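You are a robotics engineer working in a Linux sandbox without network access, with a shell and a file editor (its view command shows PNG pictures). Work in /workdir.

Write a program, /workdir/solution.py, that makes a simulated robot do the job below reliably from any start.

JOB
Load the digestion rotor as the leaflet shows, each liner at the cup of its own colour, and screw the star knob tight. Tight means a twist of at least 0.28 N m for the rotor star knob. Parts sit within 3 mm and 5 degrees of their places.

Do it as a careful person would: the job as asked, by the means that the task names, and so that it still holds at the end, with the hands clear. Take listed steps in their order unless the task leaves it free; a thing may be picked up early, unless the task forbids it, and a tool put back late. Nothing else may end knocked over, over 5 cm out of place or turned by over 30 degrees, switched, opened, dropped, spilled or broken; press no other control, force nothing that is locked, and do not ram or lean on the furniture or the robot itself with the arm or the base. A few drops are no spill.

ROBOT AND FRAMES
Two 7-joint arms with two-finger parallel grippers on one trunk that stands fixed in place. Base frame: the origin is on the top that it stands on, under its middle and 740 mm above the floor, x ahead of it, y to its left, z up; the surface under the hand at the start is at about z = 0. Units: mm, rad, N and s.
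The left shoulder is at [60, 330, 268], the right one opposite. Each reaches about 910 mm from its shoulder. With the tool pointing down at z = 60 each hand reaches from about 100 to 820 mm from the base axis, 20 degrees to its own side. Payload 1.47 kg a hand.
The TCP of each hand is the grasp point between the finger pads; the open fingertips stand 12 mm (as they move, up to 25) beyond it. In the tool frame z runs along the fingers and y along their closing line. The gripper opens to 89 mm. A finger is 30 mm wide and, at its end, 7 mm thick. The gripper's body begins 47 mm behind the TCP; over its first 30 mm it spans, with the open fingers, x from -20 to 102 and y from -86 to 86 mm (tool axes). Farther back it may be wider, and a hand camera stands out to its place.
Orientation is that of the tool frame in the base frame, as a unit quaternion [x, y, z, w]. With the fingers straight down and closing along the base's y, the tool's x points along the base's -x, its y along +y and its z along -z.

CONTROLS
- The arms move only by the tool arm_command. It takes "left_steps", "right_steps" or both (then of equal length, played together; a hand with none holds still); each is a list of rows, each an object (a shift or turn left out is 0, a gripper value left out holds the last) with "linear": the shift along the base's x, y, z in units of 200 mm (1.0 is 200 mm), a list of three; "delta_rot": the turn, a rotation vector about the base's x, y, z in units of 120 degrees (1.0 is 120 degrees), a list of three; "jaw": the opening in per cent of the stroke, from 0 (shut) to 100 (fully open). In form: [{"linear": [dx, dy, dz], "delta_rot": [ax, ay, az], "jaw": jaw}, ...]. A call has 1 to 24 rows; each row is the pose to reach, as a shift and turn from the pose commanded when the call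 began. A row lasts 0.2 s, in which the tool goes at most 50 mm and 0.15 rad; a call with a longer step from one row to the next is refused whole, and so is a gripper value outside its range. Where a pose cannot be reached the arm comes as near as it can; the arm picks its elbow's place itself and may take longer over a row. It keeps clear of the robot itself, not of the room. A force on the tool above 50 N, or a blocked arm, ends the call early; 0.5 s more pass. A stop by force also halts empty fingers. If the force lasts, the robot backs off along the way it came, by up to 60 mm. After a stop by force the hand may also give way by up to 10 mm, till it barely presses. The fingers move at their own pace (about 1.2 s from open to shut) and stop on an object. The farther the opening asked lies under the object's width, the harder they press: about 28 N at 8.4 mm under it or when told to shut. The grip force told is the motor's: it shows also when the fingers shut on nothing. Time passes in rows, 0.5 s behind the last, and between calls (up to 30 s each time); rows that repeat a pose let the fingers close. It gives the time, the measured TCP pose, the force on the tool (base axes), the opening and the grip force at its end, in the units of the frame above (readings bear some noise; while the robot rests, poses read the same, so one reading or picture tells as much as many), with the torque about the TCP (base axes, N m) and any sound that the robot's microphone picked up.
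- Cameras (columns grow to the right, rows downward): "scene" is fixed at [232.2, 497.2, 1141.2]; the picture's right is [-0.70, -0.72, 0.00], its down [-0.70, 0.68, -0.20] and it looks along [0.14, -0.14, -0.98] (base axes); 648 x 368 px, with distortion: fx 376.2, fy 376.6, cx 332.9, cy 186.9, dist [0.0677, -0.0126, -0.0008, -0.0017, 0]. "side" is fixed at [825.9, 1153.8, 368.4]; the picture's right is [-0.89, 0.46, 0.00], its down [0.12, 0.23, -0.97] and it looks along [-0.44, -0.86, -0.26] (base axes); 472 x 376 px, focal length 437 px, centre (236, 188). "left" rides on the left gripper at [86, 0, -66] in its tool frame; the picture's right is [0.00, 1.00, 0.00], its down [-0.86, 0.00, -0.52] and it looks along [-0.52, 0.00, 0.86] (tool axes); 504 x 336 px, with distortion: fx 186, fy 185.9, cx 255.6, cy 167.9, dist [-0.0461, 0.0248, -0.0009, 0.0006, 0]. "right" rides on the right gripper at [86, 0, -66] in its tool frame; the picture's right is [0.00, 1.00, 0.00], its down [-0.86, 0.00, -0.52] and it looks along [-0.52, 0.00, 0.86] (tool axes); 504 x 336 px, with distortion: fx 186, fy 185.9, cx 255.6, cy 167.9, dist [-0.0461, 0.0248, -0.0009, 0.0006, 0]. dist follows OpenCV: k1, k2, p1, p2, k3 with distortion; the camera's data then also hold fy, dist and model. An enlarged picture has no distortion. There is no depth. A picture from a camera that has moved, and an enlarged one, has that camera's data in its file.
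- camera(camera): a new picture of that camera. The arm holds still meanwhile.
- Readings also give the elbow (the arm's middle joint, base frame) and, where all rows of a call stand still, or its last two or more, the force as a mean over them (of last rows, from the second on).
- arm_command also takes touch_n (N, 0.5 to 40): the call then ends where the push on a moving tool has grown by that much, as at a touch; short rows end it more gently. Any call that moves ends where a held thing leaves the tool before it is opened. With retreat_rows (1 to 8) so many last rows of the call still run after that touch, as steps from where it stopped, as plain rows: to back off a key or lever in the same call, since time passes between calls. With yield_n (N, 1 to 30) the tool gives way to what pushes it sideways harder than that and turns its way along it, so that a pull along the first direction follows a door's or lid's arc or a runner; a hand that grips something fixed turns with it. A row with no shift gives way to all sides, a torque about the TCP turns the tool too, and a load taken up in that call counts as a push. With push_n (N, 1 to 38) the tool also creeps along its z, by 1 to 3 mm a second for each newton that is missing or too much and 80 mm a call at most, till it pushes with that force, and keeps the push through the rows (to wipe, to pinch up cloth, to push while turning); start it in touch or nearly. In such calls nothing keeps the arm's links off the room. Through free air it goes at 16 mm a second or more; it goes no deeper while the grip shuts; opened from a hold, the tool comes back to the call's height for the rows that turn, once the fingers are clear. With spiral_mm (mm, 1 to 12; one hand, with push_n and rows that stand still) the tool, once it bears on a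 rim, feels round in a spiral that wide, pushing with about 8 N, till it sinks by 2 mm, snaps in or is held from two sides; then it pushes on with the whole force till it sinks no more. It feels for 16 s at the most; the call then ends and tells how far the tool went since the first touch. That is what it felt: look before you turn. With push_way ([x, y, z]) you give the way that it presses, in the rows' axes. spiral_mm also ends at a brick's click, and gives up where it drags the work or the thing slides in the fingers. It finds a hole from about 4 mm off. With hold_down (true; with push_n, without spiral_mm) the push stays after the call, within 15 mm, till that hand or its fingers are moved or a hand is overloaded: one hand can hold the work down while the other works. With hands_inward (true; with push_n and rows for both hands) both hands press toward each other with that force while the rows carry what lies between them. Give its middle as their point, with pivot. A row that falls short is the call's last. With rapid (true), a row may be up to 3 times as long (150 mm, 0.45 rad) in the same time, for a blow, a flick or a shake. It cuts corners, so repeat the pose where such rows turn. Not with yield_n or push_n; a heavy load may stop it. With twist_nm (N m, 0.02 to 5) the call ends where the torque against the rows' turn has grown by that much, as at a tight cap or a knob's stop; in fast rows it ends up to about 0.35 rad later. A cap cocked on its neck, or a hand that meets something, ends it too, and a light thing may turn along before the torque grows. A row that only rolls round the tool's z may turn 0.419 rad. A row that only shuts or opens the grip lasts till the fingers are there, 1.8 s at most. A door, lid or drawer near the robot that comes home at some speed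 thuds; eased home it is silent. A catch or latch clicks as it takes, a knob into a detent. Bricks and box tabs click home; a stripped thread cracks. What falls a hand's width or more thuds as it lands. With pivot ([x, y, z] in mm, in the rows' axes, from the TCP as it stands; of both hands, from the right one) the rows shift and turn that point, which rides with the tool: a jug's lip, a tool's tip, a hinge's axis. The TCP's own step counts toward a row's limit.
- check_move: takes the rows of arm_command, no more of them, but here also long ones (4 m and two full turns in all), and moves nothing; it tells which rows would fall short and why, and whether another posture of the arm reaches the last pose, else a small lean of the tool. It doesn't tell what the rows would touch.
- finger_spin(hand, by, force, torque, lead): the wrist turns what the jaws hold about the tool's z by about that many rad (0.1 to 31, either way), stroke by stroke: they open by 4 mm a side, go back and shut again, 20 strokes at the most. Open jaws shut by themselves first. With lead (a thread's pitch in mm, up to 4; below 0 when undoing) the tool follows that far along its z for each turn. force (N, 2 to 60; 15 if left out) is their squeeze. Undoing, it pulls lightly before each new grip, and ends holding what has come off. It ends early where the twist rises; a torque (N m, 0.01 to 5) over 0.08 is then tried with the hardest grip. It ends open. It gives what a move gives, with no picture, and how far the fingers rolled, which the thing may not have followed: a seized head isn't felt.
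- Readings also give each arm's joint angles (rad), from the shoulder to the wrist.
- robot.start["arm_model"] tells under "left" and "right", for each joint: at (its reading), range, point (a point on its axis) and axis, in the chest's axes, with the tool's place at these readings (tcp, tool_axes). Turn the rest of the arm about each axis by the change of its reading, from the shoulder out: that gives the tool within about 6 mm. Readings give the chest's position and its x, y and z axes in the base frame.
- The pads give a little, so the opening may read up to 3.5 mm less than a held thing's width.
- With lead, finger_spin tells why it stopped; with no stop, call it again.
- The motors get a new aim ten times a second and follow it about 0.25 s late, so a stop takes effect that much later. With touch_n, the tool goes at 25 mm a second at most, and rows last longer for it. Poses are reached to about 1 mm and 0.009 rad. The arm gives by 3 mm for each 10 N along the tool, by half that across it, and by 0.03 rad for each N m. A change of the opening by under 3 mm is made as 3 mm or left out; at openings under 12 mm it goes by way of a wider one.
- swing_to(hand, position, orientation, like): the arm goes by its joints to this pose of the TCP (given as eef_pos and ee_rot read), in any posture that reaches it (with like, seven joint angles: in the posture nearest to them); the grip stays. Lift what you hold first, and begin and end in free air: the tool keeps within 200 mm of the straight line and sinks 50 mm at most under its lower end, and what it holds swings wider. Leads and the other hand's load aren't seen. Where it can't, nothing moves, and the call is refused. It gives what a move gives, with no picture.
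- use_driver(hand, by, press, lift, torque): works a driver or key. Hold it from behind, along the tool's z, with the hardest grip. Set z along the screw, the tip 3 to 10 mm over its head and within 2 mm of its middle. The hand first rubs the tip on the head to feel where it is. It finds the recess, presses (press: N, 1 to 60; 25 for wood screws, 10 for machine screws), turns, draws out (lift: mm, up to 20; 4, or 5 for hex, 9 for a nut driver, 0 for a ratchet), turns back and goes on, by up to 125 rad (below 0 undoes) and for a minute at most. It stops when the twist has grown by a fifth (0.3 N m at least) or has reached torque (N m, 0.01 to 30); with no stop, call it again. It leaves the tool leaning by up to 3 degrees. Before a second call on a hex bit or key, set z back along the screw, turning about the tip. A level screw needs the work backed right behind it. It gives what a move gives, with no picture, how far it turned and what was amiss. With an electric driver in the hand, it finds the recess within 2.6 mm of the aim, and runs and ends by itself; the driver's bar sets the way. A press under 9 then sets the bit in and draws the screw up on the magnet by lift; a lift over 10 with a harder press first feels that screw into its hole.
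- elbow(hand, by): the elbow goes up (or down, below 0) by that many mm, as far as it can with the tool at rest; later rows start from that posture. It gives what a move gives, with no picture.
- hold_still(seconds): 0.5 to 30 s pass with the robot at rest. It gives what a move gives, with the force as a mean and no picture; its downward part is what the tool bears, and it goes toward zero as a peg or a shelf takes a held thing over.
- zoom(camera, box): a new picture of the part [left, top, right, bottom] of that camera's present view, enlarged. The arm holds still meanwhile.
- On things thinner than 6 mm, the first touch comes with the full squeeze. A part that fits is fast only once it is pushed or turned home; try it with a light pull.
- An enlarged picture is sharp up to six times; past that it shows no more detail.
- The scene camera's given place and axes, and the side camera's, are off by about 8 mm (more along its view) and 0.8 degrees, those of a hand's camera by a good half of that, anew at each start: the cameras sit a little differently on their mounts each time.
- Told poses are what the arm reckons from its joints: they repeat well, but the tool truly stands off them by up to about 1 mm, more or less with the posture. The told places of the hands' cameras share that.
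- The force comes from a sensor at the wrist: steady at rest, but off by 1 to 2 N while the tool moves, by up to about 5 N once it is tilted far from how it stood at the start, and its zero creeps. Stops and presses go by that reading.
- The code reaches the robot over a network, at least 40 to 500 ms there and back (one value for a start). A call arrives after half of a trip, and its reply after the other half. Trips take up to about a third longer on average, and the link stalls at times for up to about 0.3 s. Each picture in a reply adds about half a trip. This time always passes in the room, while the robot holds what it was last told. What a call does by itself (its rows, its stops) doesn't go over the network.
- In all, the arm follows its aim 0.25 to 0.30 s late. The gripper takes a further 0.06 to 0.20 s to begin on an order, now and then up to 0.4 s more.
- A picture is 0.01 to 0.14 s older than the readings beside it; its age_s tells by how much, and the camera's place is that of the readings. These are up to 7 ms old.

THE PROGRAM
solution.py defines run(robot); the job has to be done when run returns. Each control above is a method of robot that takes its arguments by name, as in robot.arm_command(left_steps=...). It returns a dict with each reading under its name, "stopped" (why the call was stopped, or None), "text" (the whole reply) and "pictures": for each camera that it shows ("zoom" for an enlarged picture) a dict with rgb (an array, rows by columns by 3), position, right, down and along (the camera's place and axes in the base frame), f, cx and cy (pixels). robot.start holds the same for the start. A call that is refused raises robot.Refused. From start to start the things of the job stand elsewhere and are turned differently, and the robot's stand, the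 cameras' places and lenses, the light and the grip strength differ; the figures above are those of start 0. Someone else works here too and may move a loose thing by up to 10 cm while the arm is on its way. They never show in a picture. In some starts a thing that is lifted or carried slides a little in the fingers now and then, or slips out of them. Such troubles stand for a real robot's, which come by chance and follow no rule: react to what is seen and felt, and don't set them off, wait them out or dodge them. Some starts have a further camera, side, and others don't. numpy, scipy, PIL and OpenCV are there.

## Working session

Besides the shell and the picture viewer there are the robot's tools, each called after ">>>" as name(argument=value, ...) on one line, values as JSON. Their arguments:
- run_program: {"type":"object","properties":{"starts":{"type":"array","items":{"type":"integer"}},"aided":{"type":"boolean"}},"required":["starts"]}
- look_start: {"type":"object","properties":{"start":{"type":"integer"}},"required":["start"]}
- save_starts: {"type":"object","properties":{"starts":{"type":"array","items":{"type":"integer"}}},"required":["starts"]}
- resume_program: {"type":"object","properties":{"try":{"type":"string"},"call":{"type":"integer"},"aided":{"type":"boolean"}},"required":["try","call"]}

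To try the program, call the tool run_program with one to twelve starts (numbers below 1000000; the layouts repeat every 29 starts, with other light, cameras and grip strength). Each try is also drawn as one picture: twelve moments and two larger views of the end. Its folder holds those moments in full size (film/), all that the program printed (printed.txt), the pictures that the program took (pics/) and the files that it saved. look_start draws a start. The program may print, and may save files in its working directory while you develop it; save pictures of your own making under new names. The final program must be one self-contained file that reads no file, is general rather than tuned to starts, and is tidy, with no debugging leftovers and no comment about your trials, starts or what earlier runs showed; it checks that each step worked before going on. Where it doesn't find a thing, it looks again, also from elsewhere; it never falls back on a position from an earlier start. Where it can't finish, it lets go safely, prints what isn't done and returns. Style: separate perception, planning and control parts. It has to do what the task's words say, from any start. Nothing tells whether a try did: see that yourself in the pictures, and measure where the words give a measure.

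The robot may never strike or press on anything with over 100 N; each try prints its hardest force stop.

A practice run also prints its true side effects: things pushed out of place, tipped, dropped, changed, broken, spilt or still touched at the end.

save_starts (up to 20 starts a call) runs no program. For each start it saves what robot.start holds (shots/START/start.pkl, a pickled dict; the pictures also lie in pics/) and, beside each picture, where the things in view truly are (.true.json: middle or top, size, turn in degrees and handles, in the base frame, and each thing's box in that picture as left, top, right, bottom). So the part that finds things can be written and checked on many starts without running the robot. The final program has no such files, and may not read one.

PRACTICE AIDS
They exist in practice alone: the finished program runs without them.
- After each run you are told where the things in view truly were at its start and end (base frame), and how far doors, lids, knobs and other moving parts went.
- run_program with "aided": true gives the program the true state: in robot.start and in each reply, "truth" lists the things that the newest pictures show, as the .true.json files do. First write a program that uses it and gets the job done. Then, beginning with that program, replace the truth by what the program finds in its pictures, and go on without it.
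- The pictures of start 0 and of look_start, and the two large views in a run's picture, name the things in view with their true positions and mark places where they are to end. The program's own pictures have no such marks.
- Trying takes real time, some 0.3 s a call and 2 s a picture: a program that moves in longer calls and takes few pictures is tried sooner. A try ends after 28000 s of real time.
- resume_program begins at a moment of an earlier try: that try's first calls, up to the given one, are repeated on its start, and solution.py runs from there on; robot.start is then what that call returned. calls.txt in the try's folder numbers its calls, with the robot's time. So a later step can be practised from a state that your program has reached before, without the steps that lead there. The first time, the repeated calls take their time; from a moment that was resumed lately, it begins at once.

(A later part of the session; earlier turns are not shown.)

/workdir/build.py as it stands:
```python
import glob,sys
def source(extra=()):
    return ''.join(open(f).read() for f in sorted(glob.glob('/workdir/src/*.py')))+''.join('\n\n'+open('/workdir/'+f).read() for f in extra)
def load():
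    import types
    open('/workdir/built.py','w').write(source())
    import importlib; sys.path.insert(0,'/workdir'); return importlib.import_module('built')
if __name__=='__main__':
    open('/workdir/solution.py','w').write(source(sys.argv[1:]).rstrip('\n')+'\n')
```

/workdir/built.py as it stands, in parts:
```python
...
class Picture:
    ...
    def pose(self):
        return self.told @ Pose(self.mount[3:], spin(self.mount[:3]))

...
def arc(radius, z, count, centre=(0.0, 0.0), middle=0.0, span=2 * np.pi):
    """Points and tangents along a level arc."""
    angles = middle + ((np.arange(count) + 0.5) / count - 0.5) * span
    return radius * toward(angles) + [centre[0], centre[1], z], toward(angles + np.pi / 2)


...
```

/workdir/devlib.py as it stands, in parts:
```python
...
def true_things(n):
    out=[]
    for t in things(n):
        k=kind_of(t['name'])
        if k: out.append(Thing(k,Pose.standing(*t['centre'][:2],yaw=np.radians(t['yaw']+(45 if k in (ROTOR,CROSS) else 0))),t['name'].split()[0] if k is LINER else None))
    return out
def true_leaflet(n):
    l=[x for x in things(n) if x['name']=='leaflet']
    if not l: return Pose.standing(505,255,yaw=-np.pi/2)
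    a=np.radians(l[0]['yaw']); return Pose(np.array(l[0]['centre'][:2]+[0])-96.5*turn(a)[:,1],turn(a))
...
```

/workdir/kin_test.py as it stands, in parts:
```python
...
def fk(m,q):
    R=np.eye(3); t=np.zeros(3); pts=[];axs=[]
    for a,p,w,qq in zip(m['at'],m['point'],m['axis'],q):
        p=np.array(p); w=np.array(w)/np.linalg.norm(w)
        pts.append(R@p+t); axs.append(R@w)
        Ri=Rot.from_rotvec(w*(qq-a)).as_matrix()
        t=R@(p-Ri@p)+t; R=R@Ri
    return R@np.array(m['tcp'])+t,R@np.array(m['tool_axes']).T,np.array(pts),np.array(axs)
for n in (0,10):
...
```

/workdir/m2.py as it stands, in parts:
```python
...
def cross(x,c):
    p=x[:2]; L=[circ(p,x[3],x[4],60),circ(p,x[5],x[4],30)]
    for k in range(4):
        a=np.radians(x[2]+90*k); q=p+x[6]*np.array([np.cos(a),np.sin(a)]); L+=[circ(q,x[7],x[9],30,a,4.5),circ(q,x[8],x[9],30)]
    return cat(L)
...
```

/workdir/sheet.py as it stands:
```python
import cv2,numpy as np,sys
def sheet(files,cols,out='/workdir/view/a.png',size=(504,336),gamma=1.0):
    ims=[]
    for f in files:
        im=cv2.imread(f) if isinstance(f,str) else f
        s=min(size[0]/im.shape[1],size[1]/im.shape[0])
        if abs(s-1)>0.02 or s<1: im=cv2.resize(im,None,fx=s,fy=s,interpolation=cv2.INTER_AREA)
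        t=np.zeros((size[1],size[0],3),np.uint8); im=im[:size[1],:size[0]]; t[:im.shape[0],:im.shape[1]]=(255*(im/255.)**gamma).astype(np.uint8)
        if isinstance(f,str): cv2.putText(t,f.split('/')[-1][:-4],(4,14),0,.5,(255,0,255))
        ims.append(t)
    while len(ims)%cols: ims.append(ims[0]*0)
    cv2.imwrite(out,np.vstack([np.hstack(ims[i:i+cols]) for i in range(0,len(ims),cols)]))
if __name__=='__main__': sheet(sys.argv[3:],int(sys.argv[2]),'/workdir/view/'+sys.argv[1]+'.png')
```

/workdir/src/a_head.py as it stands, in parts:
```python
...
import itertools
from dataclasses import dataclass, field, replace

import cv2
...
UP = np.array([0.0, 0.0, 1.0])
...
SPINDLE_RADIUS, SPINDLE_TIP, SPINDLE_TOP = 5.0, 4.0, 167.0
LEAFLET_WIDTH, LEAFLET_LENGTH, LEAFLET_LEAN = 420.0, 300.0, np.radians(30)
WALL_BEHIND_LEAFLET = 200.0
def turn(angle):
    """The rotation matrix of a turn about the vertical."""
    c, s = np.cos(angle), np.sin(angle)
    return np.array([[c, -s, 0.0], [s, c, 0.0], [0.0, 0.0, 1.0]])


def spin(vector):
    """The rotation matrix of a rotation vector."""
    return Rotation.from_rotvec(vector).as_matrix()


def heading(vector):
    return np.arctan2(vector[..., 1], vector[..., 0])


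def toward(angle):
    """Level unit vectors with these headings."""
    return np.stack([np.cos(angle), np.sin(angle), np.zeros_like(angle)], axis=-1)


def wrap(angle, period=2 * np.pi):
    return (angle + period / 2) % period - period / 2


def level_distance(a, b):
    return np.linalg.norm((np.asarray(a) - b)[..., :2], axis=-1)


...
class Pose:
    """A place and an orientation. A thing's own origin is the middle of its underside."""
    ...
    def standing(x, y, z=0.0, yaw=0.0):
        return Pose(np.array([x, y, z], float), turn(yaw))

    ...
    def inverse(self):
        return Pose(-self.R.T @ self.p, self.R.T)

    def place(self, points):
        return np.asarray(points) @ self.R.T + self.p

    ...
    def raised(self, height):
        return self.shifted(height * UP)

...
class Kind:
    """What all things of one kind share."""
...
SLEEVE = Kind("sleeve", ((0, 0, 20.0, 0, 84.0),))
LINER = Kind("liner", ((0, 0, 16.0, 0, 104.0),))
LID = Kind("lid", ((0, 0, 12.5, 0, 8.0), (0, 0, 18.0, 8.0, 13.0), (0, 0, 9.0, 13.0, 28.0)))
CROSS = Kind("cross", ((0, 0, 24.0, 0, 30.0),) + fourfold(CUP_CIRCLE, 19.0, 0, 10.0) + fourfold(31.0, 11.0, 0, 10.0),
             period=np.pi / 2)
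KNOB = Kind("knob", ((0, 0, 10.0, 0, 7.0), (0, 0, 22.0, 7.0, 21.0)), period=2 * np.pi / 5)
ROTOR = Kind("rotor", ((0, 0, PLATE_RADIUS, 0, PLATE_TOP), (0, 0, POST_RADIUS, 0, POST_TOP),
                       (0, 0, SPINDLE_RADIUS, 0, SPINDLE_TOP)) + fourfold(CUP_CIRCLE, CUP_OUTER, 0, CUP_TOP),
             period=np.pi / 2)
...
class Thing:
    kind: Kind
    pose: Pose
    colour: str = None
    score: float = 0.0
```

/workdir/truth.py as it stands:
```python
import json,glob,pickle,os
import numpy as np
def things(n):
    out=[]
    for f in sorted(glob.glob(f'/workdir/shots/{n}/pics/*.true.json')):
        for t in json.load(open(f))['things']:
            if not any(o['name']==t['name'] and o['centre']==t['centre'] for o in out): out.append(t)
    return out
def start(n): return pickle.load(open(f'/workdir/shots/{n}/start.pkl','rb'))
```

View /workdir/view/a.png

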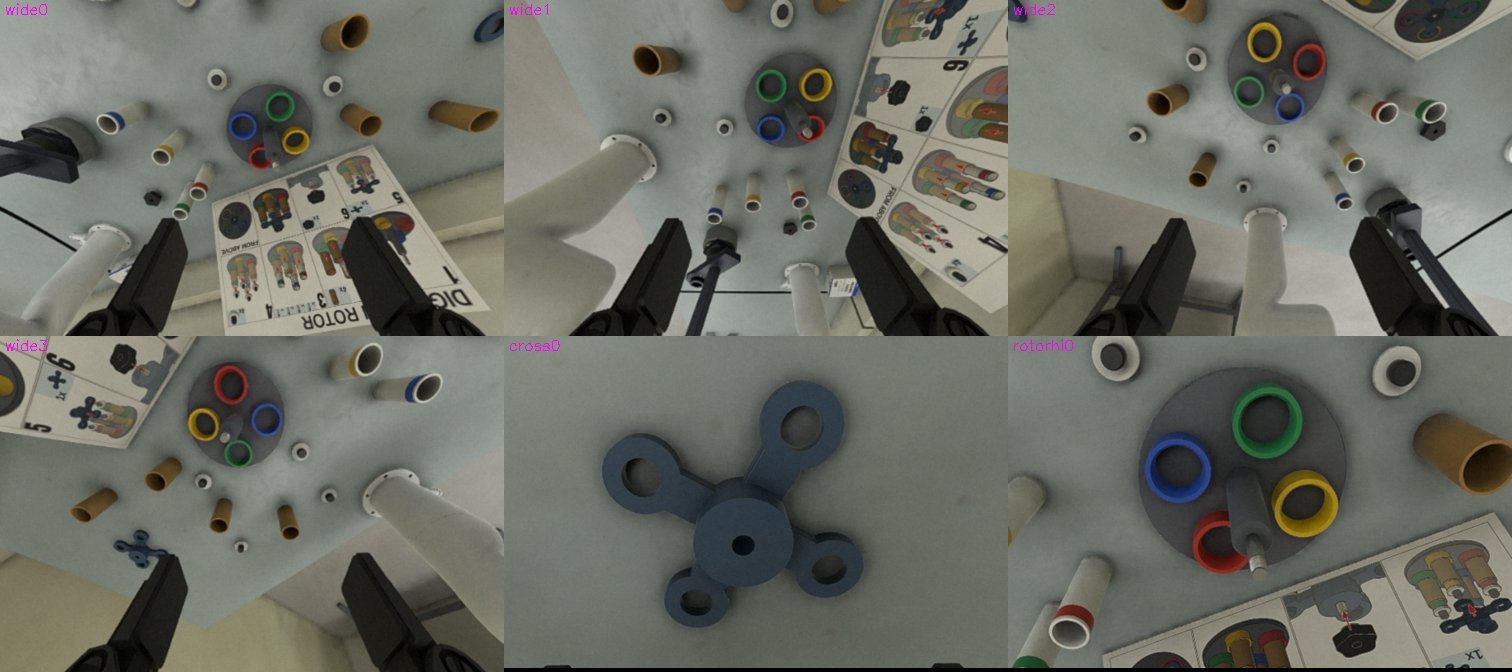

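View /workdir/view/lay0.png

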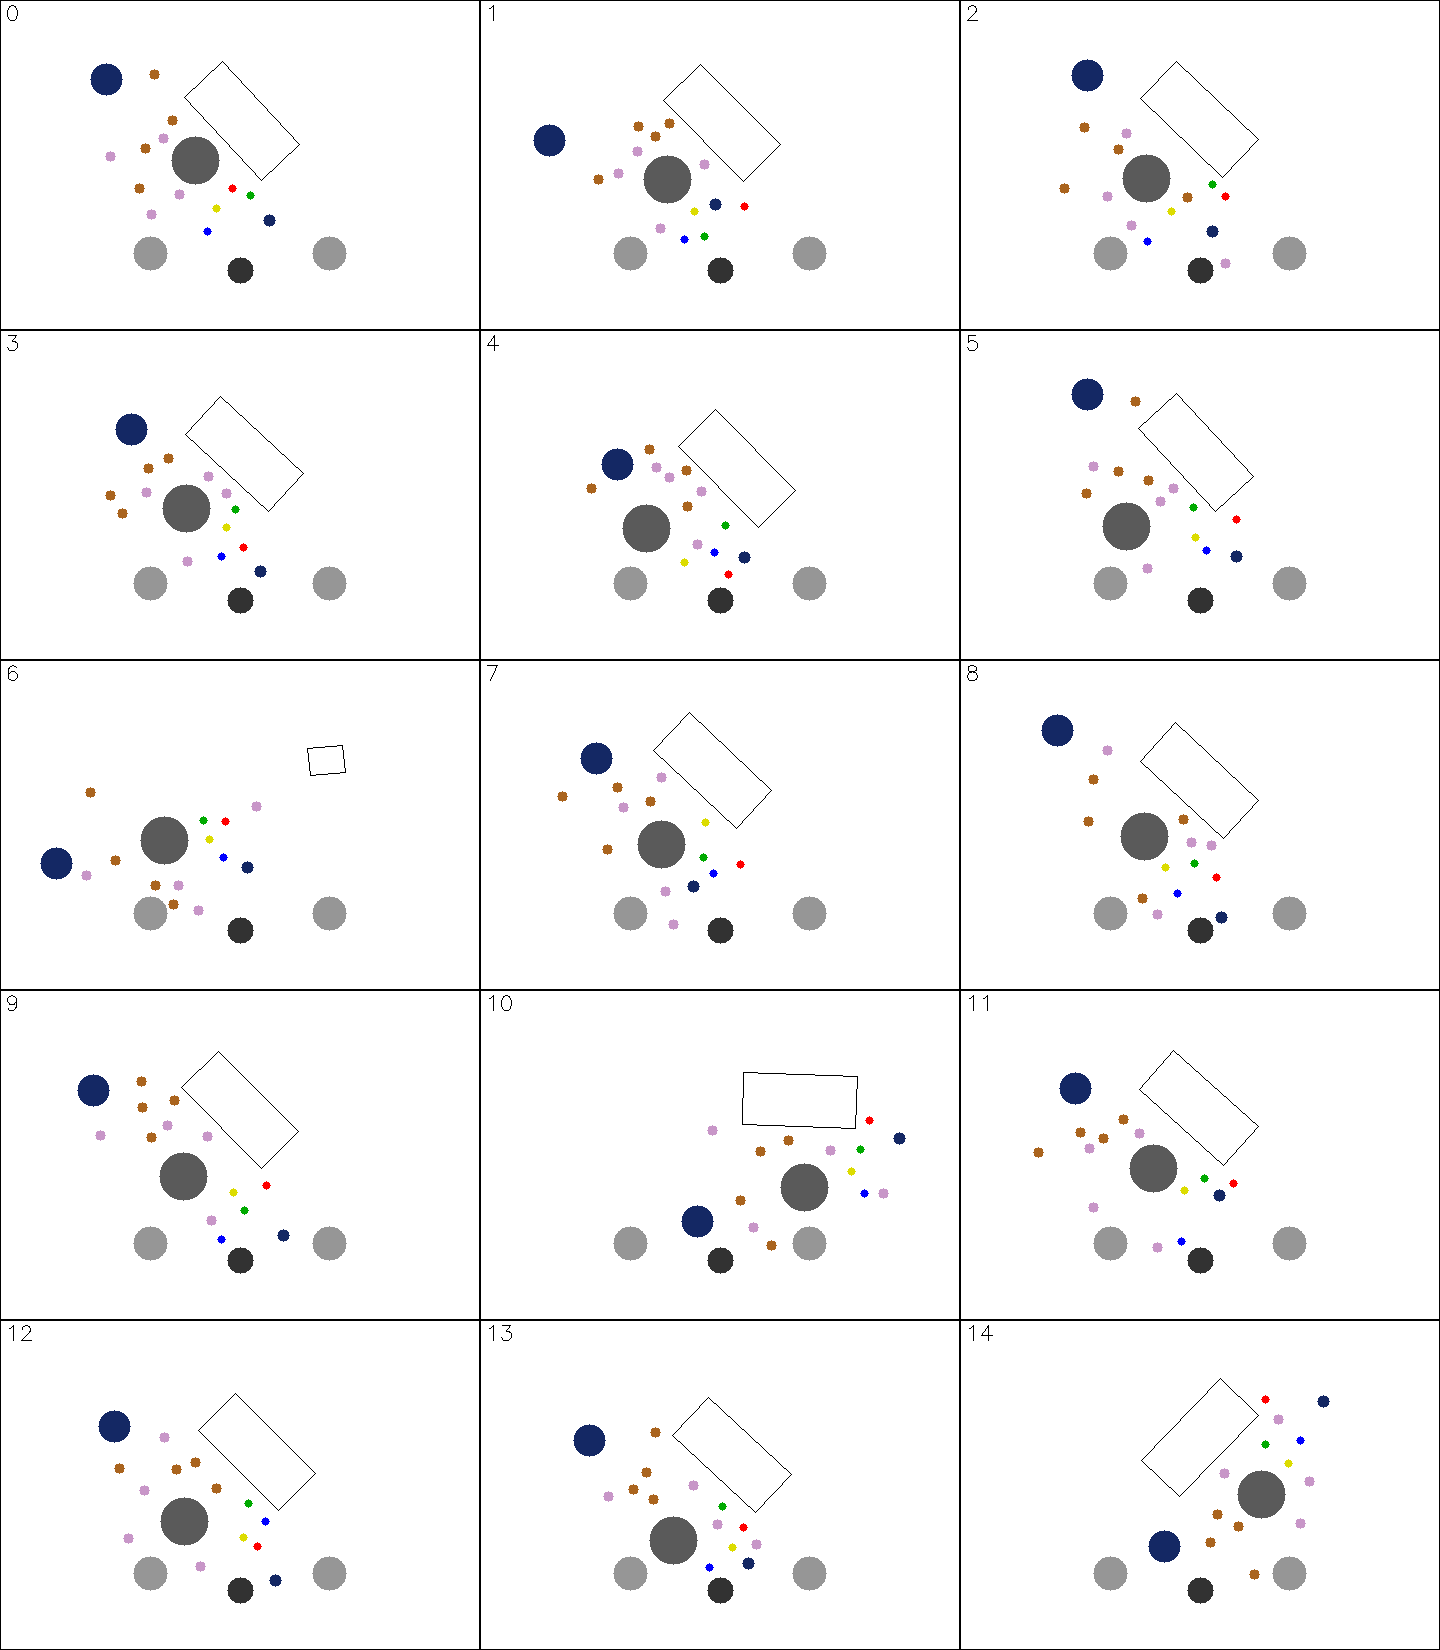

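View /workdir/view/lay1.png

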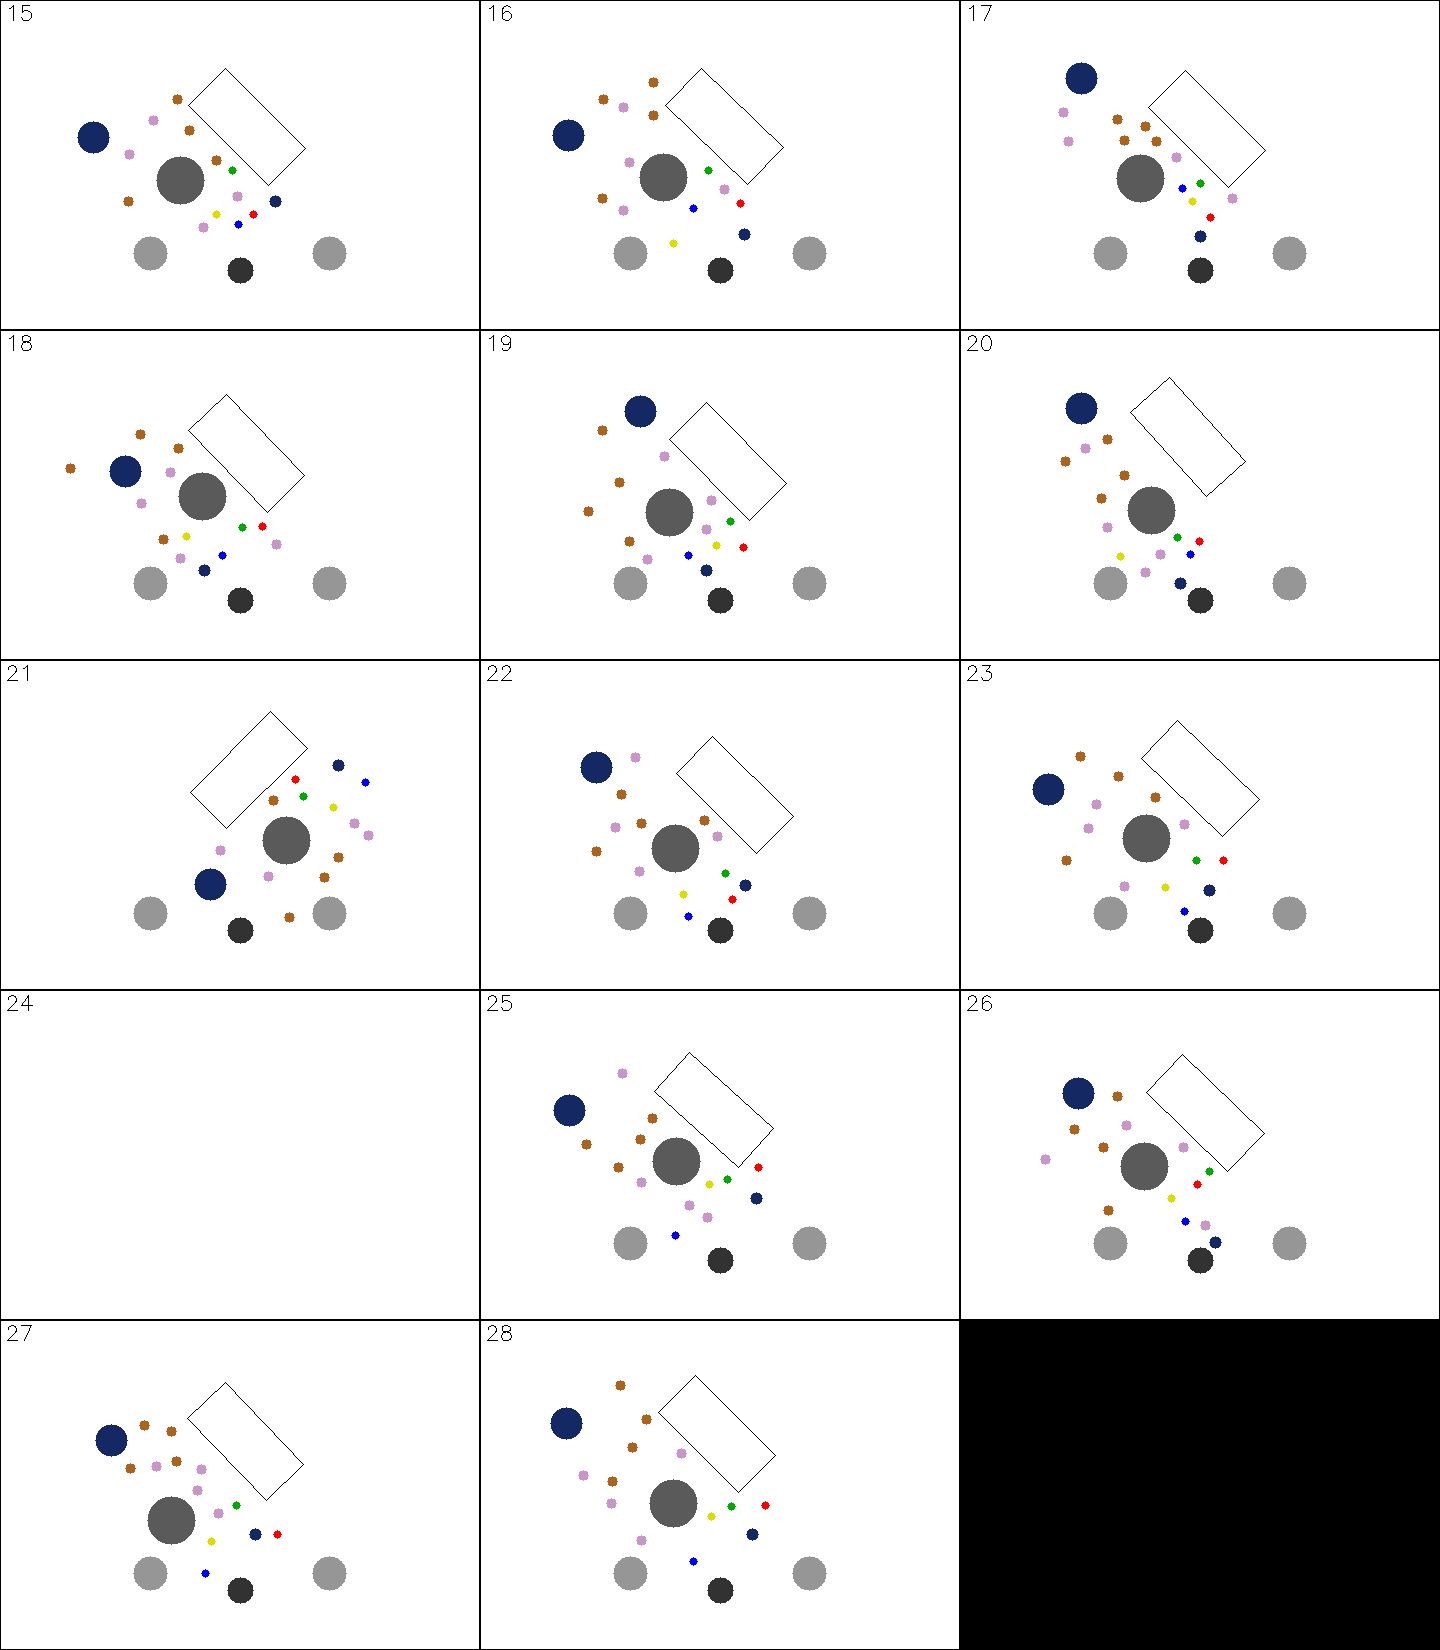

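```bash
cd /workdir && cat > src/e_planning.py <<'EOF'


# ======================================================================================
# Planning
# ======================================================================================

DOWN = np.diag([1.0, -1.0, -1.0])   # the tool with its fingers straight down and its camera toward +x
FULL_GAP = 88.8
OVER_PARTS = 122.0                  # a height that clears every part standing on the table
OVER_ROTOR = SPINDLE_TOP + 15
MOST_ROLL = 2.4                     # of the wrist, either way from having the camera outward
PICK_SPARE, RELEASE_SPARE = 14.0, 9.0


@dataclass(frozen=True)
class Grip:
    width: float
    depth: float          # of the fingertips under the part's top
    leans: tuple = (0, 10, -10, 20, -20, 30, -30)


GRIPS = {SLEEVE: Grip(40.0, 24.0), LINER: Grip(32.0, 17.0), LID: Grip(18.0, 12.5), CROSS: Grip(48.0, 17.0),
         KNOB: Grip(42.0, 13.0)}


# ---- The shapes of the robot and the room ---------------------------------------------

def tool_turn(yaw, lean=0.0):
    """The tool with its camera toward `yaw` and its fingertips leaning away from the camera."""
    return turn(yaw) @ DOWN @ spin([0.0, -lean, 0.0])


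def fingertip(gap):
    """How far the fingertips stand beyond the TCP."""
    return np.sqrt(59 ** 2 - (gap / 2 - 7.5) ** 2) - 34


def box_skin(step, *ranges):
    """Points on the faces of a box."""
    axes = [np.linspace(low, high, max(int(np.ceil((high - low) / step)), 1) + 1) for low, high in ranges]
    points = np.array(list(itertools.product(*axes)))
    return points[np.any(np.isclose(points[..., None], np.array(ranges)), axis=(1, 2))]


@lru_cache
def hand_skin(gap):
    """Points on the hand and its camera, in the tool frame."""
    tip, inner = fingertip(gap), gap / 2
    link_y, link_z = 52 + 0.39 * gap, -39 - 0.31 * gap
    finger = np.vstack([box_skin(11, (-16, 16), (inner, inner + 7), (tip - 9, tip)),
                        box_skin(11, (-16, 16), (inner, inner + 14), (tip - 40, tip - 9)),
                        *(box_skin(16, (-16, 16), (y - 8, y), (z - 20, z))
                          for y, z in np.linspace((inner + 17, tip - 42), (link_y, link_z), 4))])
    return np.vstack([finger, finger * [1, -1, 1],
                      box_skin(14, (-27, 27), (-51, 51), (-70, -47)), box_skin(19, (-37, 37), (-51, 51), (-155, -70)),
                      box_skin(12, (-55, -37), (-17, 17), (-120, -84)), box_skin(14, (75, 108), (-14, 14), (-100, -64)),
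                      box_skin(14, (50, 75), (-14, 14), (-125, -90))])


def thing_skin(thing):
    """Points on a thing's solids."""
    return thing.pose.place(np.vstack([arc(radius, z, 12, (x, y))[0] for x, y, radius, bottom, top in thing.kind.solids
                                       for z in np.linspace(bottom, top, int((top - bottom) / 25) + 2)]))


def fingers(tool, gap):
    """The fingers as a thing that hides others from the hand's camera."""
    tip = fingertip(gap)
    pads = [(x, side * (gap / 2 + 6), 7.0, tip - 40, tip + 1) for x in (-11, 0, 11) for side in (-1, 1)]
    links = [(x, side * (gap / 2 + y), 14.0, -70, tip - z) for x in (-6, 6) for side in (-1, 1) for y, z in ((13, 30), (30, 50))]
    return Thing(Kind("fingers", tuple(pads + links)), tool)


def rod(start, end, radius):
    axis = np.asarray(end, float) - start
    length = np.linalg.norm(axis)
    return Thing(Kind("rod", ((0, 0, radius, -0.6 * radius, length + 0.6 * radius),)),
                 Pose(np.asarray(start, float), turn_between(UP, axis / length)))


MAST = [Thing(Kind("mast", ((0, 0, 47.0, 0, 87.0),) + tuple((x, y, 18.0, 85.0, 106.0) for x in range(-105, 57, 20)
                                                            for y in (-12, 12))), Pose.standing(0, 0)),
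        rod((-5, 0, 105), (-190, 0, 815), 19.0)]


def distance_to(thing, points):
    """The distance of points from a thing; below 0 inside it."""
    local = (points - thing.pose.p) @ thing.pose.R
    distance = np.full(points.shape[:-1], np.inf)
    for x, y, radius, bottom, top in thing.kind.solids:
        aside = np.hypot(local[..., 0] - x, local[..., 1] - y) - radius
        above = np.maximum(bottom - local[..., 2], local[..., 2] - top)
        outside = np.hypot(np.maximum(aside, 0), np.maximum(above, 0))
        distance = np.minimum(distance, outside + np.minimum(np.maximum(aside, above), 0))
    return distance


@dataclass
class Room:
    """What is in an arm's way: things, the leaflet (known to within `doubt`) and the wall behind it."""
    things: list
    leaflet: Pose
    doubt: float = 0.0

    def without(self, *things):
        return replace(self, things=[thing for thing in self.things if thing not in things])

    def behind_leaflet(self, points):
        """The distance of points from the leaflet and the wall."""
        across, back, up = np.moveaxis((points - self.leaflet.p) @ self.leaflet.R, -1, 0)
        stand = np.maximum(np.maximum(np.abs(across) - LEAFLET_WIDTH / 2, up - LEAFLET_LENGTH * np.cos(LEAFLET_LEAN)),
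                           up * np.sin(LEAFLET_LEAN) - back * np.cos(LEAFLET_LEAN))
        return np.minimum(stand, WALL_BEHIND_LEAFLET - back) - self.doubt

    def distance(self, points, horizon=120.0):
        """The distance of points from the nearest obstacle, exact up to `horizon`."""
        distance = self.behind_leaflet(points)
        for thing in self.things:
            centre, radius = thing.ball
            near = ((points - centre) ** 2).sum(-1) < (radius + horizon) ** 2
            distance[near] = np.minimum(distance[near], distance_to(thing, points[near]))
        return distance

    def could_stand(self, spots):
        """Whether a part's middle could be over these spots of the table."""
        return self.distance(spots * [1, 1, 0] + 6 * UP, 30.0) > 8


class Linkage:
    """An arm in the posture that keeps its elbow up, in the upright plane through its wrist."""
    FOREARM_KINK = 0.222
    WRIST_SPAN = 144.0, 636.0   # least and greatest distance from the shoulder
    COLUMN_RADIUS = 70.0        # the robot keeps its hand out of this

    def __init__(self, model, chest):
        joints, tool = chest.place(model["point"]), chest.place(model["tcp"])
        self.shoulder = joints[1]
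        self.upper, self.fore = np.linalg.norm(joints[3] - joints[1]), np.linalg.norm(joints[5] - joints[3])
        self.back = (tool - joints[5]) @ chest.R @ model["tool_axes"][2]
        self.aside = np.sqrt(np.sum((tool - joints[5]) ** 2) - self.back ** 2)
        self.sense = np.sign(model["axis"][0][2])

    def posture(self, p, R):
        """For tool poses: the arm's bends (shoulder, elbow, wrist, behind the tool), and its slack in mm."""
        along = R[..., 2]
        hub = p - self.back * along
        forearm = toward(heading(hub - self.shoulder))
        for _ in range(3):
            outward = unit(forearm - along * (forearm * along).sum(-1, keepdims=True))
            wrist = hub - self.aside * outward
            ray = wrist - self.shoulder
            span, radius, level = np.linalg.norm(ray, axis=-1), level_distance(ray, 0), toward(heading(ray))
            cosine = (self.upper ** 2 + span ** 2 - self.fore ** 2) / (2 * self.upper * span)
            rise = (np.arctan2(ray[..., 2], radius) + np.arccos(np.clip(cosine, -1, 1)))[..., None]
            elbow = self.shoulder + self.upper * (level * np.cos(rise) + UP * np.sin(rise))
            drop = np.arcsin(unit(wrist - elbow)[..., 2:]) - self.FOREARM_KINK
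            forearm = level * np.cos(drop) + UP * np.sin(drop)
        bend = -(along * (UP * np.cos(drop) - level * np.sin(drop))).sum(-1)
        roll = np.arccos(np.clip((R[..., 0] * outward).sum(-1), -1, 1))
        slack = np.min([span - self.WRIST_SPAN[0], self.WRIST_SPAN[1] - span,
                        level_distance(hub, self.shoulder) - self.aside - 45,
                        200 * (bend - 0.25), 200 * (MOST_ROLL - roll), 200 * (2.9 - np.abs(heading(ray)))], axis=0)
        return np.stack([np.broadcast_to(self.shoulder, p.shape), elbow, wrist, hub], axis=-2), slack

    def roll(self, tool):
        return wrap(heading(tool.R[:, 0]) - heading(tool.p - self.shoulder))

    def joint_angles(self, tool):
        """Rough joint angles that mark out this posture among the others."""
        return [self.sense * heading(tool.p - self.shoulder), -0.3, 0.0, 1.8, 0.0, 1.6, -self.sense * self.roll(tool)]

    def shape(self, tool, elbow):
        """The whole arm as things."""
        shoulder, _, wrist, hub = self.posture(tool.p, tool.R)[0]
        return [rod(shoulder * [1, 1, 0] + 28 * UP, shoulder, 52.0), rod(shoulder, elbow, 65.0), rod(elbow, wrist, 65.0),
                rod(wrist, hub, 55.0), rod(hub, tool.p, 55.0),
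                rod(tool.place([0, -60, -60]), tool.place([0, 60, -60]), 45.0),
                rod(tool.place([0, 0, -95]), tool.place([85, 0, -85]), 38.0)]

    def margins(self, room, tools, skin):
        """For each tool pose, how far the arm and `skin` keep from the room, and its slack."""
        p, R = np.array([tool.p for tool in tools]), np.array([tool.R for tool in tools])
        bends, slack = self.posture(p, R)
        links = np.concatenate([bends, (p - 155 * R[..., 2])[:, None]], axis=1)
        links = np.linspace(links[:, :-1], links[:, 1:], 8, axis=2)
        arm = (room.distance(links) - np.array([60, 58, 48, 45])[:, None]).min((1, 2))
        points = skin @ R.transpose(0, 2, 1) + p[:, None]
        column = np.hypot(level_distance(points, self.shoulder), np.maximum(points[..., 2] - self.shoulder[2], 0))
        hand = np.minimum(room.distance(points, 45.0), column - self.COLUMN_RADIUS).min(1)
        return np.minimum(arm, hand), slack


# ---- Where to grip, and where to look from --------------------------------------------

def grip_pose(kind, yaw, lean):
    """The tool in a part's own frame, gripping it. A leaning pad takes the part near its lower corner."""
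    grip, R = GRIPS[kind], tool_turn(yaw, lean)
    contact = np.array([18 * lean, 0.0, fingertip(grip.width)])
    corner_drop = (16 - 18 * abs(lean)) * np.sin(abs(lean))
    return Pose((kind.height - grip.depth + corner_drop) * UP - R @ contact, R)


def turns_of(kind):
    """The turns that leave a part as it was."""
    return np.arange(0, 2 * np.pi - 0.01, kind.period or np.pi / 12)


def best_descents(arm, room, tools, gap, rise, penalties=0.0):
    """Tool poses that the hand can come straight down to from `rise` above: (worth, pose), best first."""
    slack = np.min([arm.posture(np.array([tool.p + height * UP for tool in tools]), np.array([tool.R for tool in tools]))[1]
                    for height in np.linspace(0, rise, 4)], axis=0)
    ranked = []
    for tool, spare, penalty in zip(tools, slack, np.broadcast_to(penalties, len(tools))):
        if spare > 0:
            heights = np.linspace(0, rise, int(rise / 35) + 2)
            margin = arm.margins(room, [tool.raised(height) for height in heights], hand_skin(gap))[0].min()
            if margin > 3:
                worth = min(margin, 14) + 0.1 * min(spare, 30) - 1.5 * abs(arm.roll(tool)) - penalty
                ranked.append((worth, tool))
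    return sorted(ranked, key=lambda item: -item[0])


def pick_poses(arm, room, part, lean):
    grip = GRIPS[part.kind]
    yaws = np.arange(0, 2 * np.pi - 0.01, part.kind.period / 2 if part.kind is KNOB else np.pi / 12)
    upright = Pose.standing(*part.pose.p, yaw=part.pose.yaw)
    tools = [upright @ grip_pose(part.kind, yaw, lean) for yaw in yaws]
    return best_descents(arm, room.without(part), tools, grip.width + PICK_SPARE, OVER_PARTS)


def put_poses(arm, room, kind, hold, place, rise, view=None):
    """Tool poses that set a held part (at `hold` in the tool frame) at `place`, the camera toward `view` if given."""
    tools = [place @ Pose.standing(0, 0, yaw=yaw) @ hold.inverse() for yaw in turns_of(kind)]
    askew = 0.0 if view is None else np.abs(wrap(np.array([tool.yaw for tool in tools]) - view))
    return best_descents(arm, room, tools, GRIPS[kind].width + RELEASE_SPARE, rise, 6 * np.maximum(askew - 1.3, 0))


# ---- Ways through the air -------------------------------------------------------------

def polar(arm, tool):
    """A tool pose as heading, radius, height, roll and tilt (two numbers) about the arm's column."""
    angle, roll = heading(tool.p - arm.shoulder), arm.roll(tool)
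    tilt = Rotation.from_matrix(turn(-angle - roll) @ tool.R @ DOWN).as_rotvec()
    return np.array([angle, level_distance(tool.p, arm.shoulder), tool.p[2], roll, *tilt])


def from_polar(arm, x):
    return Pose(arm.shoulder * [1, 1, 0] + x[1] * toward(x[0]) + x[2] * UP, turn(x[0] + x[3]) @ spin(x[4:]) @ DOWN)


def polar_leg(arm, start, end):
    """Tool poses a row apart from one polar pose to another."""
    change = end - start
    length = np.linalg.norm([change[0] * max(start[1], end[1]), change[1], change[2]])
    angle = abs(change[0] + change[3]) + np.linalg.norm(change[4:])
    count = int(np.ceil(max(length / 40, angle / 0.135)))
    return [from_polar(arm, start + change * step / count) for step in range(1, count + 1)]


def plan_way(arm, room, start, goal, skin, roll=None):
    """Legs of tool poses from start to goal that keep clear of the room, or None."""
    a, b = polar(arm, start), polar(arm, goal)
    if roll is not None:
        a[3] = roll + wrap(a[3] - roll)
    margins, slacks = arm.margins(room, [start, goal], skin)
    top = max(a[2], b[2])
    detours = sorted(itertools.product((0, 40, 90, 160), (0, 70, -70, 150, -150), (0.0, 0.25)),
                     key=lambda detour: detour[0] + abs(detour[1]) + 100 * detour[2])
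    best, best_cost = None, np.inf
    for lift, bulge, slant in [(None, 0, 0)] + detours:
        stops = [a, b]
        if lift is not None:
            stops[1:1] = [a + slant * (b - a), b + slant * (a - b)]
            for stop in stops[1:3]:
                stop[1:3] = stop[1] + bulge, top + lift
        legs = [leg for leg in (polar_leg(arm, *pair) for pair in zip(stops, stops[1:])) if leg]
        tools = [tool for leg in legs for tool in leg]
        if not tools:
            return []
        if arm.posture(np.array([tool.p for tool in tools]), np.array([tool.R for tool in tools]))[1].min() < min(*slacks, 0) - 5:
            continue
        margin = arm.margins(room, tools, skin)[0]
        gone = np.array([[np.linalg.norm(tool.p - end.p) for end in (start, goal)] for tool in tools])
        wanted = np.minimum((margins - 2 + 0.15 * gone).min(1), 22.0)
        cost = np.maximum(wanted - margin, 0).max()
        if cost < best_cost and margin.min() > min(*margins, 10.0) - 3:
            best, best_cost = legs, cost
        if best_cost == 0:
            break
    return best


def parking_poses(arm, room, work):
    """Poses for an idle arm, the farthest from the work first."""
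    tools = [from_polar(arm, np.array([angle, radius, height, 0, 0, 0, 0]))
             for angle in np.radians(np.arange(-160, 161, 16)) for radius in (190, 260) for height in (470, 570)]
    margin, slack = arm.margins(room, tools, hand_skin(FULL_GAP))
    bends = [np.vstack([arm.posture(tool.p, tool.R)[0][1:], tool.place([100, 0, 0])]) for tool in tools]
    away = np.array([level_distance(points, work).min() + 0.3 * level_distance(points, work).mean() + 0.5 * tool.p[2]
                     for points, tool in zip(bends, tools)])
    return [tools[i] for i in np.argsort(-away) if margin[i] > 20 and slack[i] > 0]
EOF
python3 - <<'EOF'
import re
p='/workdir/src/a_head.py'; s=open(p).read()
s=s.replace("from dataclasses import dataclass, field, replace\n","from copy import copy\nfrom dataclasses import dataclass, replace\nfrom functools import lru_cache\n")
s=s.replace('''def heading(vector):''','''def unit(vector):
    return vector / np.linalg.norm(vector, axis=-1, keepdims=True)


def turn_between(a, b):
    """The smallest rotation that takes one unit vector to another."""
    axis = np.cross(a, b)
    if np.linalg.norm(axis) < 1e-9:
        axis = np.cross(a, np.roll(a, 1) + 0.1) * 1e-9
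    return spin(unit(axis) * np.arctan2(np.linalg.norm(axis), np.dot(a, b)))


def heading(vector):''')
s=s.replace('''    score: float = 0.0
''','''    score: float = 0.0

    @property
    def top(self):
        return self.pose.place(self.kind.height * UP)

    @property
    def ball(self):
        """The middle and radius of a ball round the thing."""
        bottom = min(solid[3] for solid in self.kind.solids)
        half = (self.kind.height - bottom) / 2
        return self.pose.place((bottom + half) * UP), np.hypot(half, self.kind.radius)
''')
open(p,'w').write(s)
EOF
cat > t_plan.py <<'EOF'
from devlib import *
import time,sys
def setup(n):
    s=start(n); T=true_things(n); L=true_leaflet(n); chest=Pose(np.array(s['chest position']),np.array(s['chest axes']).T)
    arms={h:Linkage(s['arm_model'][h],chest) for h in ('left','right')}
    tool={h:Pose(np.array(s[h+'_eef_pos']),Rotation.from_quat(s[h+'_ee_rot']).as_matrix()) for h in arms}
    rotor=[t for t in T if t.kind is ROTOR][0]
    main=min(arms,key=lambda h:level_distance(arms[h].shoulder,rotor.pose.p)); idle=[h for h in arms if h!=main][0]
    return s,T,L,arms,tool,rotor,main,idle
if __name__=='__main__':
  for n in range(29):
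    if n==24: continue
    t0=time.time()
    s,T,L,arms,tool,rotor,main,idle=setup(n)
    room=Room([rotor]+MAST+arms[main].shape(tool[main],np.array(s[main+'_elbow'])),L,30)
    el=arms[idle].posture(tool[idle].p,tool[idle].R)
    way=None
    for k,g in enumerate(parking_poses(arms[idle],room,rotor.pose.p)):
        way=plan_way(arms[idle],room,tool[idle],g,hand_skin(FULL_GAP))
        if way is not None: break
    print(n,main,'elbow err',np.linalg.norm(el[0][1]-s[idle+'_elbow']).round(),'park',k,polar(arms[idle],g)[:3],[len(l) for l in way or []],'%.1f'%(time.time()-t0),end=' ')
    room=Room(T+MAST+arms[idle].shape(g,arms[idle].posture(g.p,g.R)[0][1]),L,5)
    out=[]
    for t in T:
        if t.kind is ROTOR: continue
        r=[(v[0][0]-.25*abs(l),l) for l in GRIPS[t.kind].leans for v in [pick_poses(arms[main],room,t,np.radians(l))] if v]
        b=max(r) if r else None
        if b is None or b[1]!=0 or b[0]<10: out.append((t.kind.name,int(level_distance(t.pose.p,arms[main].shoulder)),b and (round(float(b[0])),b[1])))
    print(out,'%.1f'%(time.time()-t0))
EOF
python3 t_plan.py
```

```text
0 left elbow err 6.0 park 0 [  2.51 260.   570.  ] [11, 8, 4] 0.1 [('lid', 145, (11, 20))] 4.4
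1 left elbow err 24.0 park 0 [  2.79 260.   570.  ] [13, 11, 5] 0.1 [('lid', 142, (10, 20))] 4.8
2 left elbow err 1.0 park 0 [  2.79 260.   570.  ] [11, 8, 4] 0.1 [('lid', 212, (14, 10)), ('lid', 127, (9, 20)), ('liner', 144, (12, 10)), ('lid', 426, (14, 10))] 4.4
3 left elbow err 7.0 park 0 [  2.79 260.   570.  ] [12, 9, 4] 0.1 [('lid', 157, (12, 20))] 5.0
4 left elbow err 1.0 park 0 [  2.79 260.   570.  ] [11, 8, 4] 0.1 [('lid', 285, (10, -10))] 5.2
5 left elbow err 9.0 park 0 [  2.79 260.   570.  ] [13, 9, 5] 0.1 [('lid', 148, (11, 20)), ('cross', 705, (14, -10))] 4.7
6 left elbow err 76.0 park 0 [  2.79 260.   570.  ] [10, 33, 4] 0.2 [('sleeve', 91, (-2, 30)), ('sleeve', 107, (9, 20)), ('lid', 145, (11, 20)), ('lid', 176, (12, 20))] 4.0
7 left elbow err 8.0 park 0 [  2.79 260.   570.  ] [12, 9, 5] 0.1 [('lid', 153, (12, 20)), ('lid', 161, (12, 20))] 4.8
8 left elbow err 6.0 park 0 [  2.79 260.   570.  ] [12, 9, 4] 0.1 [('sleeve', 130, (11, 20)), ('lid', 173, (11, 20)), ('cross', 706, (14, -10)), ('knob', 409, (14, 10))] 4.8
9 left elbow err 2.0 park 0 [  2.79 260.   570.  ] [12, 8, 5] 0.1 [] 5.5
10 right elbow err 14.0 park 0 [ -2.79 260.   570.  ] [12, 9, 4] 0.1 [('sleeve', 139, (12, 20)), ('lid', 213, (14, 10))] 4.8
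11 left elbow err 7.0 park 0 [  2.79 260.   570.  ] [11, 9, 4] 0.1 [('lid', 361, (7, -10)), ('lid', 147, (11, 20)), ('lid', 172, (8, 30)), ('knob', 438, (10, 10))] 4.9
12 left elbow err 4.0 park 0 [  2.79 190.   570.  ] [13, 10, 3] 0.1 [('lid', 155, (12, 20)), ('lid', 184, (13, 10))] 4.9
13 left elbow err 8.0 park 0 [  2.79 260.   570.  ] [12, 9, 4] 0.1 [('knob', 435, (14, 10))] 5.5
14 right elbow err 12.0 park 0 [ -2.79 260.   570.  ] [14, 10, 4] 0.1 [('sleeve', 128, (11, 20)), ('lid', 191, (13, 10))] 4.7
15 left elbow err 6.0 park 0 [  2.79 260.   570.  ] [12, 10, 4] 0.1 [('sleeve', 209, (14, 10)), ('lid', 217, (7, 30))] 5.1
16 left elbow err 8.0 park 0 [  2.79 260.   570.  ] [13, 9, 5] 0.1 [('liner', 163, (14, 10)), ('lid', 163, (10, 20))] 4.8
17 left elbow err 2.0 park 0 [  2.79 260.   570.  ] [11, 8, 5] 0.1 [('knob', 339, (5, 0))] 5.5
18 left elbow err 1.0 park 0 [  2.51 260.   570.  ] [11, 7, 4] 0.1 [('sleeve', 170, (13, 10)), ('lid', 143, (6, 30)), ('knob', 204, (5, 30))] 4.7
19 left elbow err 8.0 park 0 [  2.79 260.   570.  ] [13, 9, 5] 0.1 [('sleeve', 157, (12, 20)), ('lid', 107, (5, 30)), ('knob', 283, (0, -10))] 4.8
20 left elbow err 7.0 park 0 [  2.79 260.   570.  ] [12, 9, 5] 0.1 [('lid', 208, (14, 10)), ('liner', 106, (11, 20)), ('lid', 212, (7, -20)), ('lid', 133, (10, 20)), ('knob', 259, None)] 4.5
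21 right elbow err 12.0 park 0 [ -2.79 260.   570.  ] [12, 9, 5] 0.1 [('sleeve', 210, (14, 10)), ('sleeve', 147, (12, 20)), ('sleeve', 136, (11, 20))] 4.6
22 left elbow err 10.0 park 0 [  2.79 260.   570.  ] [13, 9, 5] 0.1 [('lid', 160, (12, 20)), ('knob', 437, (14, 10))] 5.3
23 left elbow err 18.0 park 0 [  2.79 260.   570.  ] [13, 10, 4] 0.1 [('lid', 114, (9, 30))] 5.3
25 left elbow err 2.0 park 0 [  2.51 260.   570.  ] [10, 7, 4] 0.1 [('liner', 169, (14, 10))] 5.4
26 left elbow err 2.0 park 0 [  2.79 260.   570.  ] [11, 8, 4] 0.1 [('sleeve', 123, (10, 20)), ('lid', 357, (14, 10)), ('knob', 388, (10, 20))] 5.5
27 left elbow err 5.0 park 0 [  2.79 260.   570.  ] [12, 10, 4] 0.1 [] 5.5
28 left elbow err 2.0 park 0 [  2.79 260.   570.  ] [11, 8, 4] 0.1 [('sleeve', 697, (14, -10)), ('lid', 129, (9, 20))] 4.9
```

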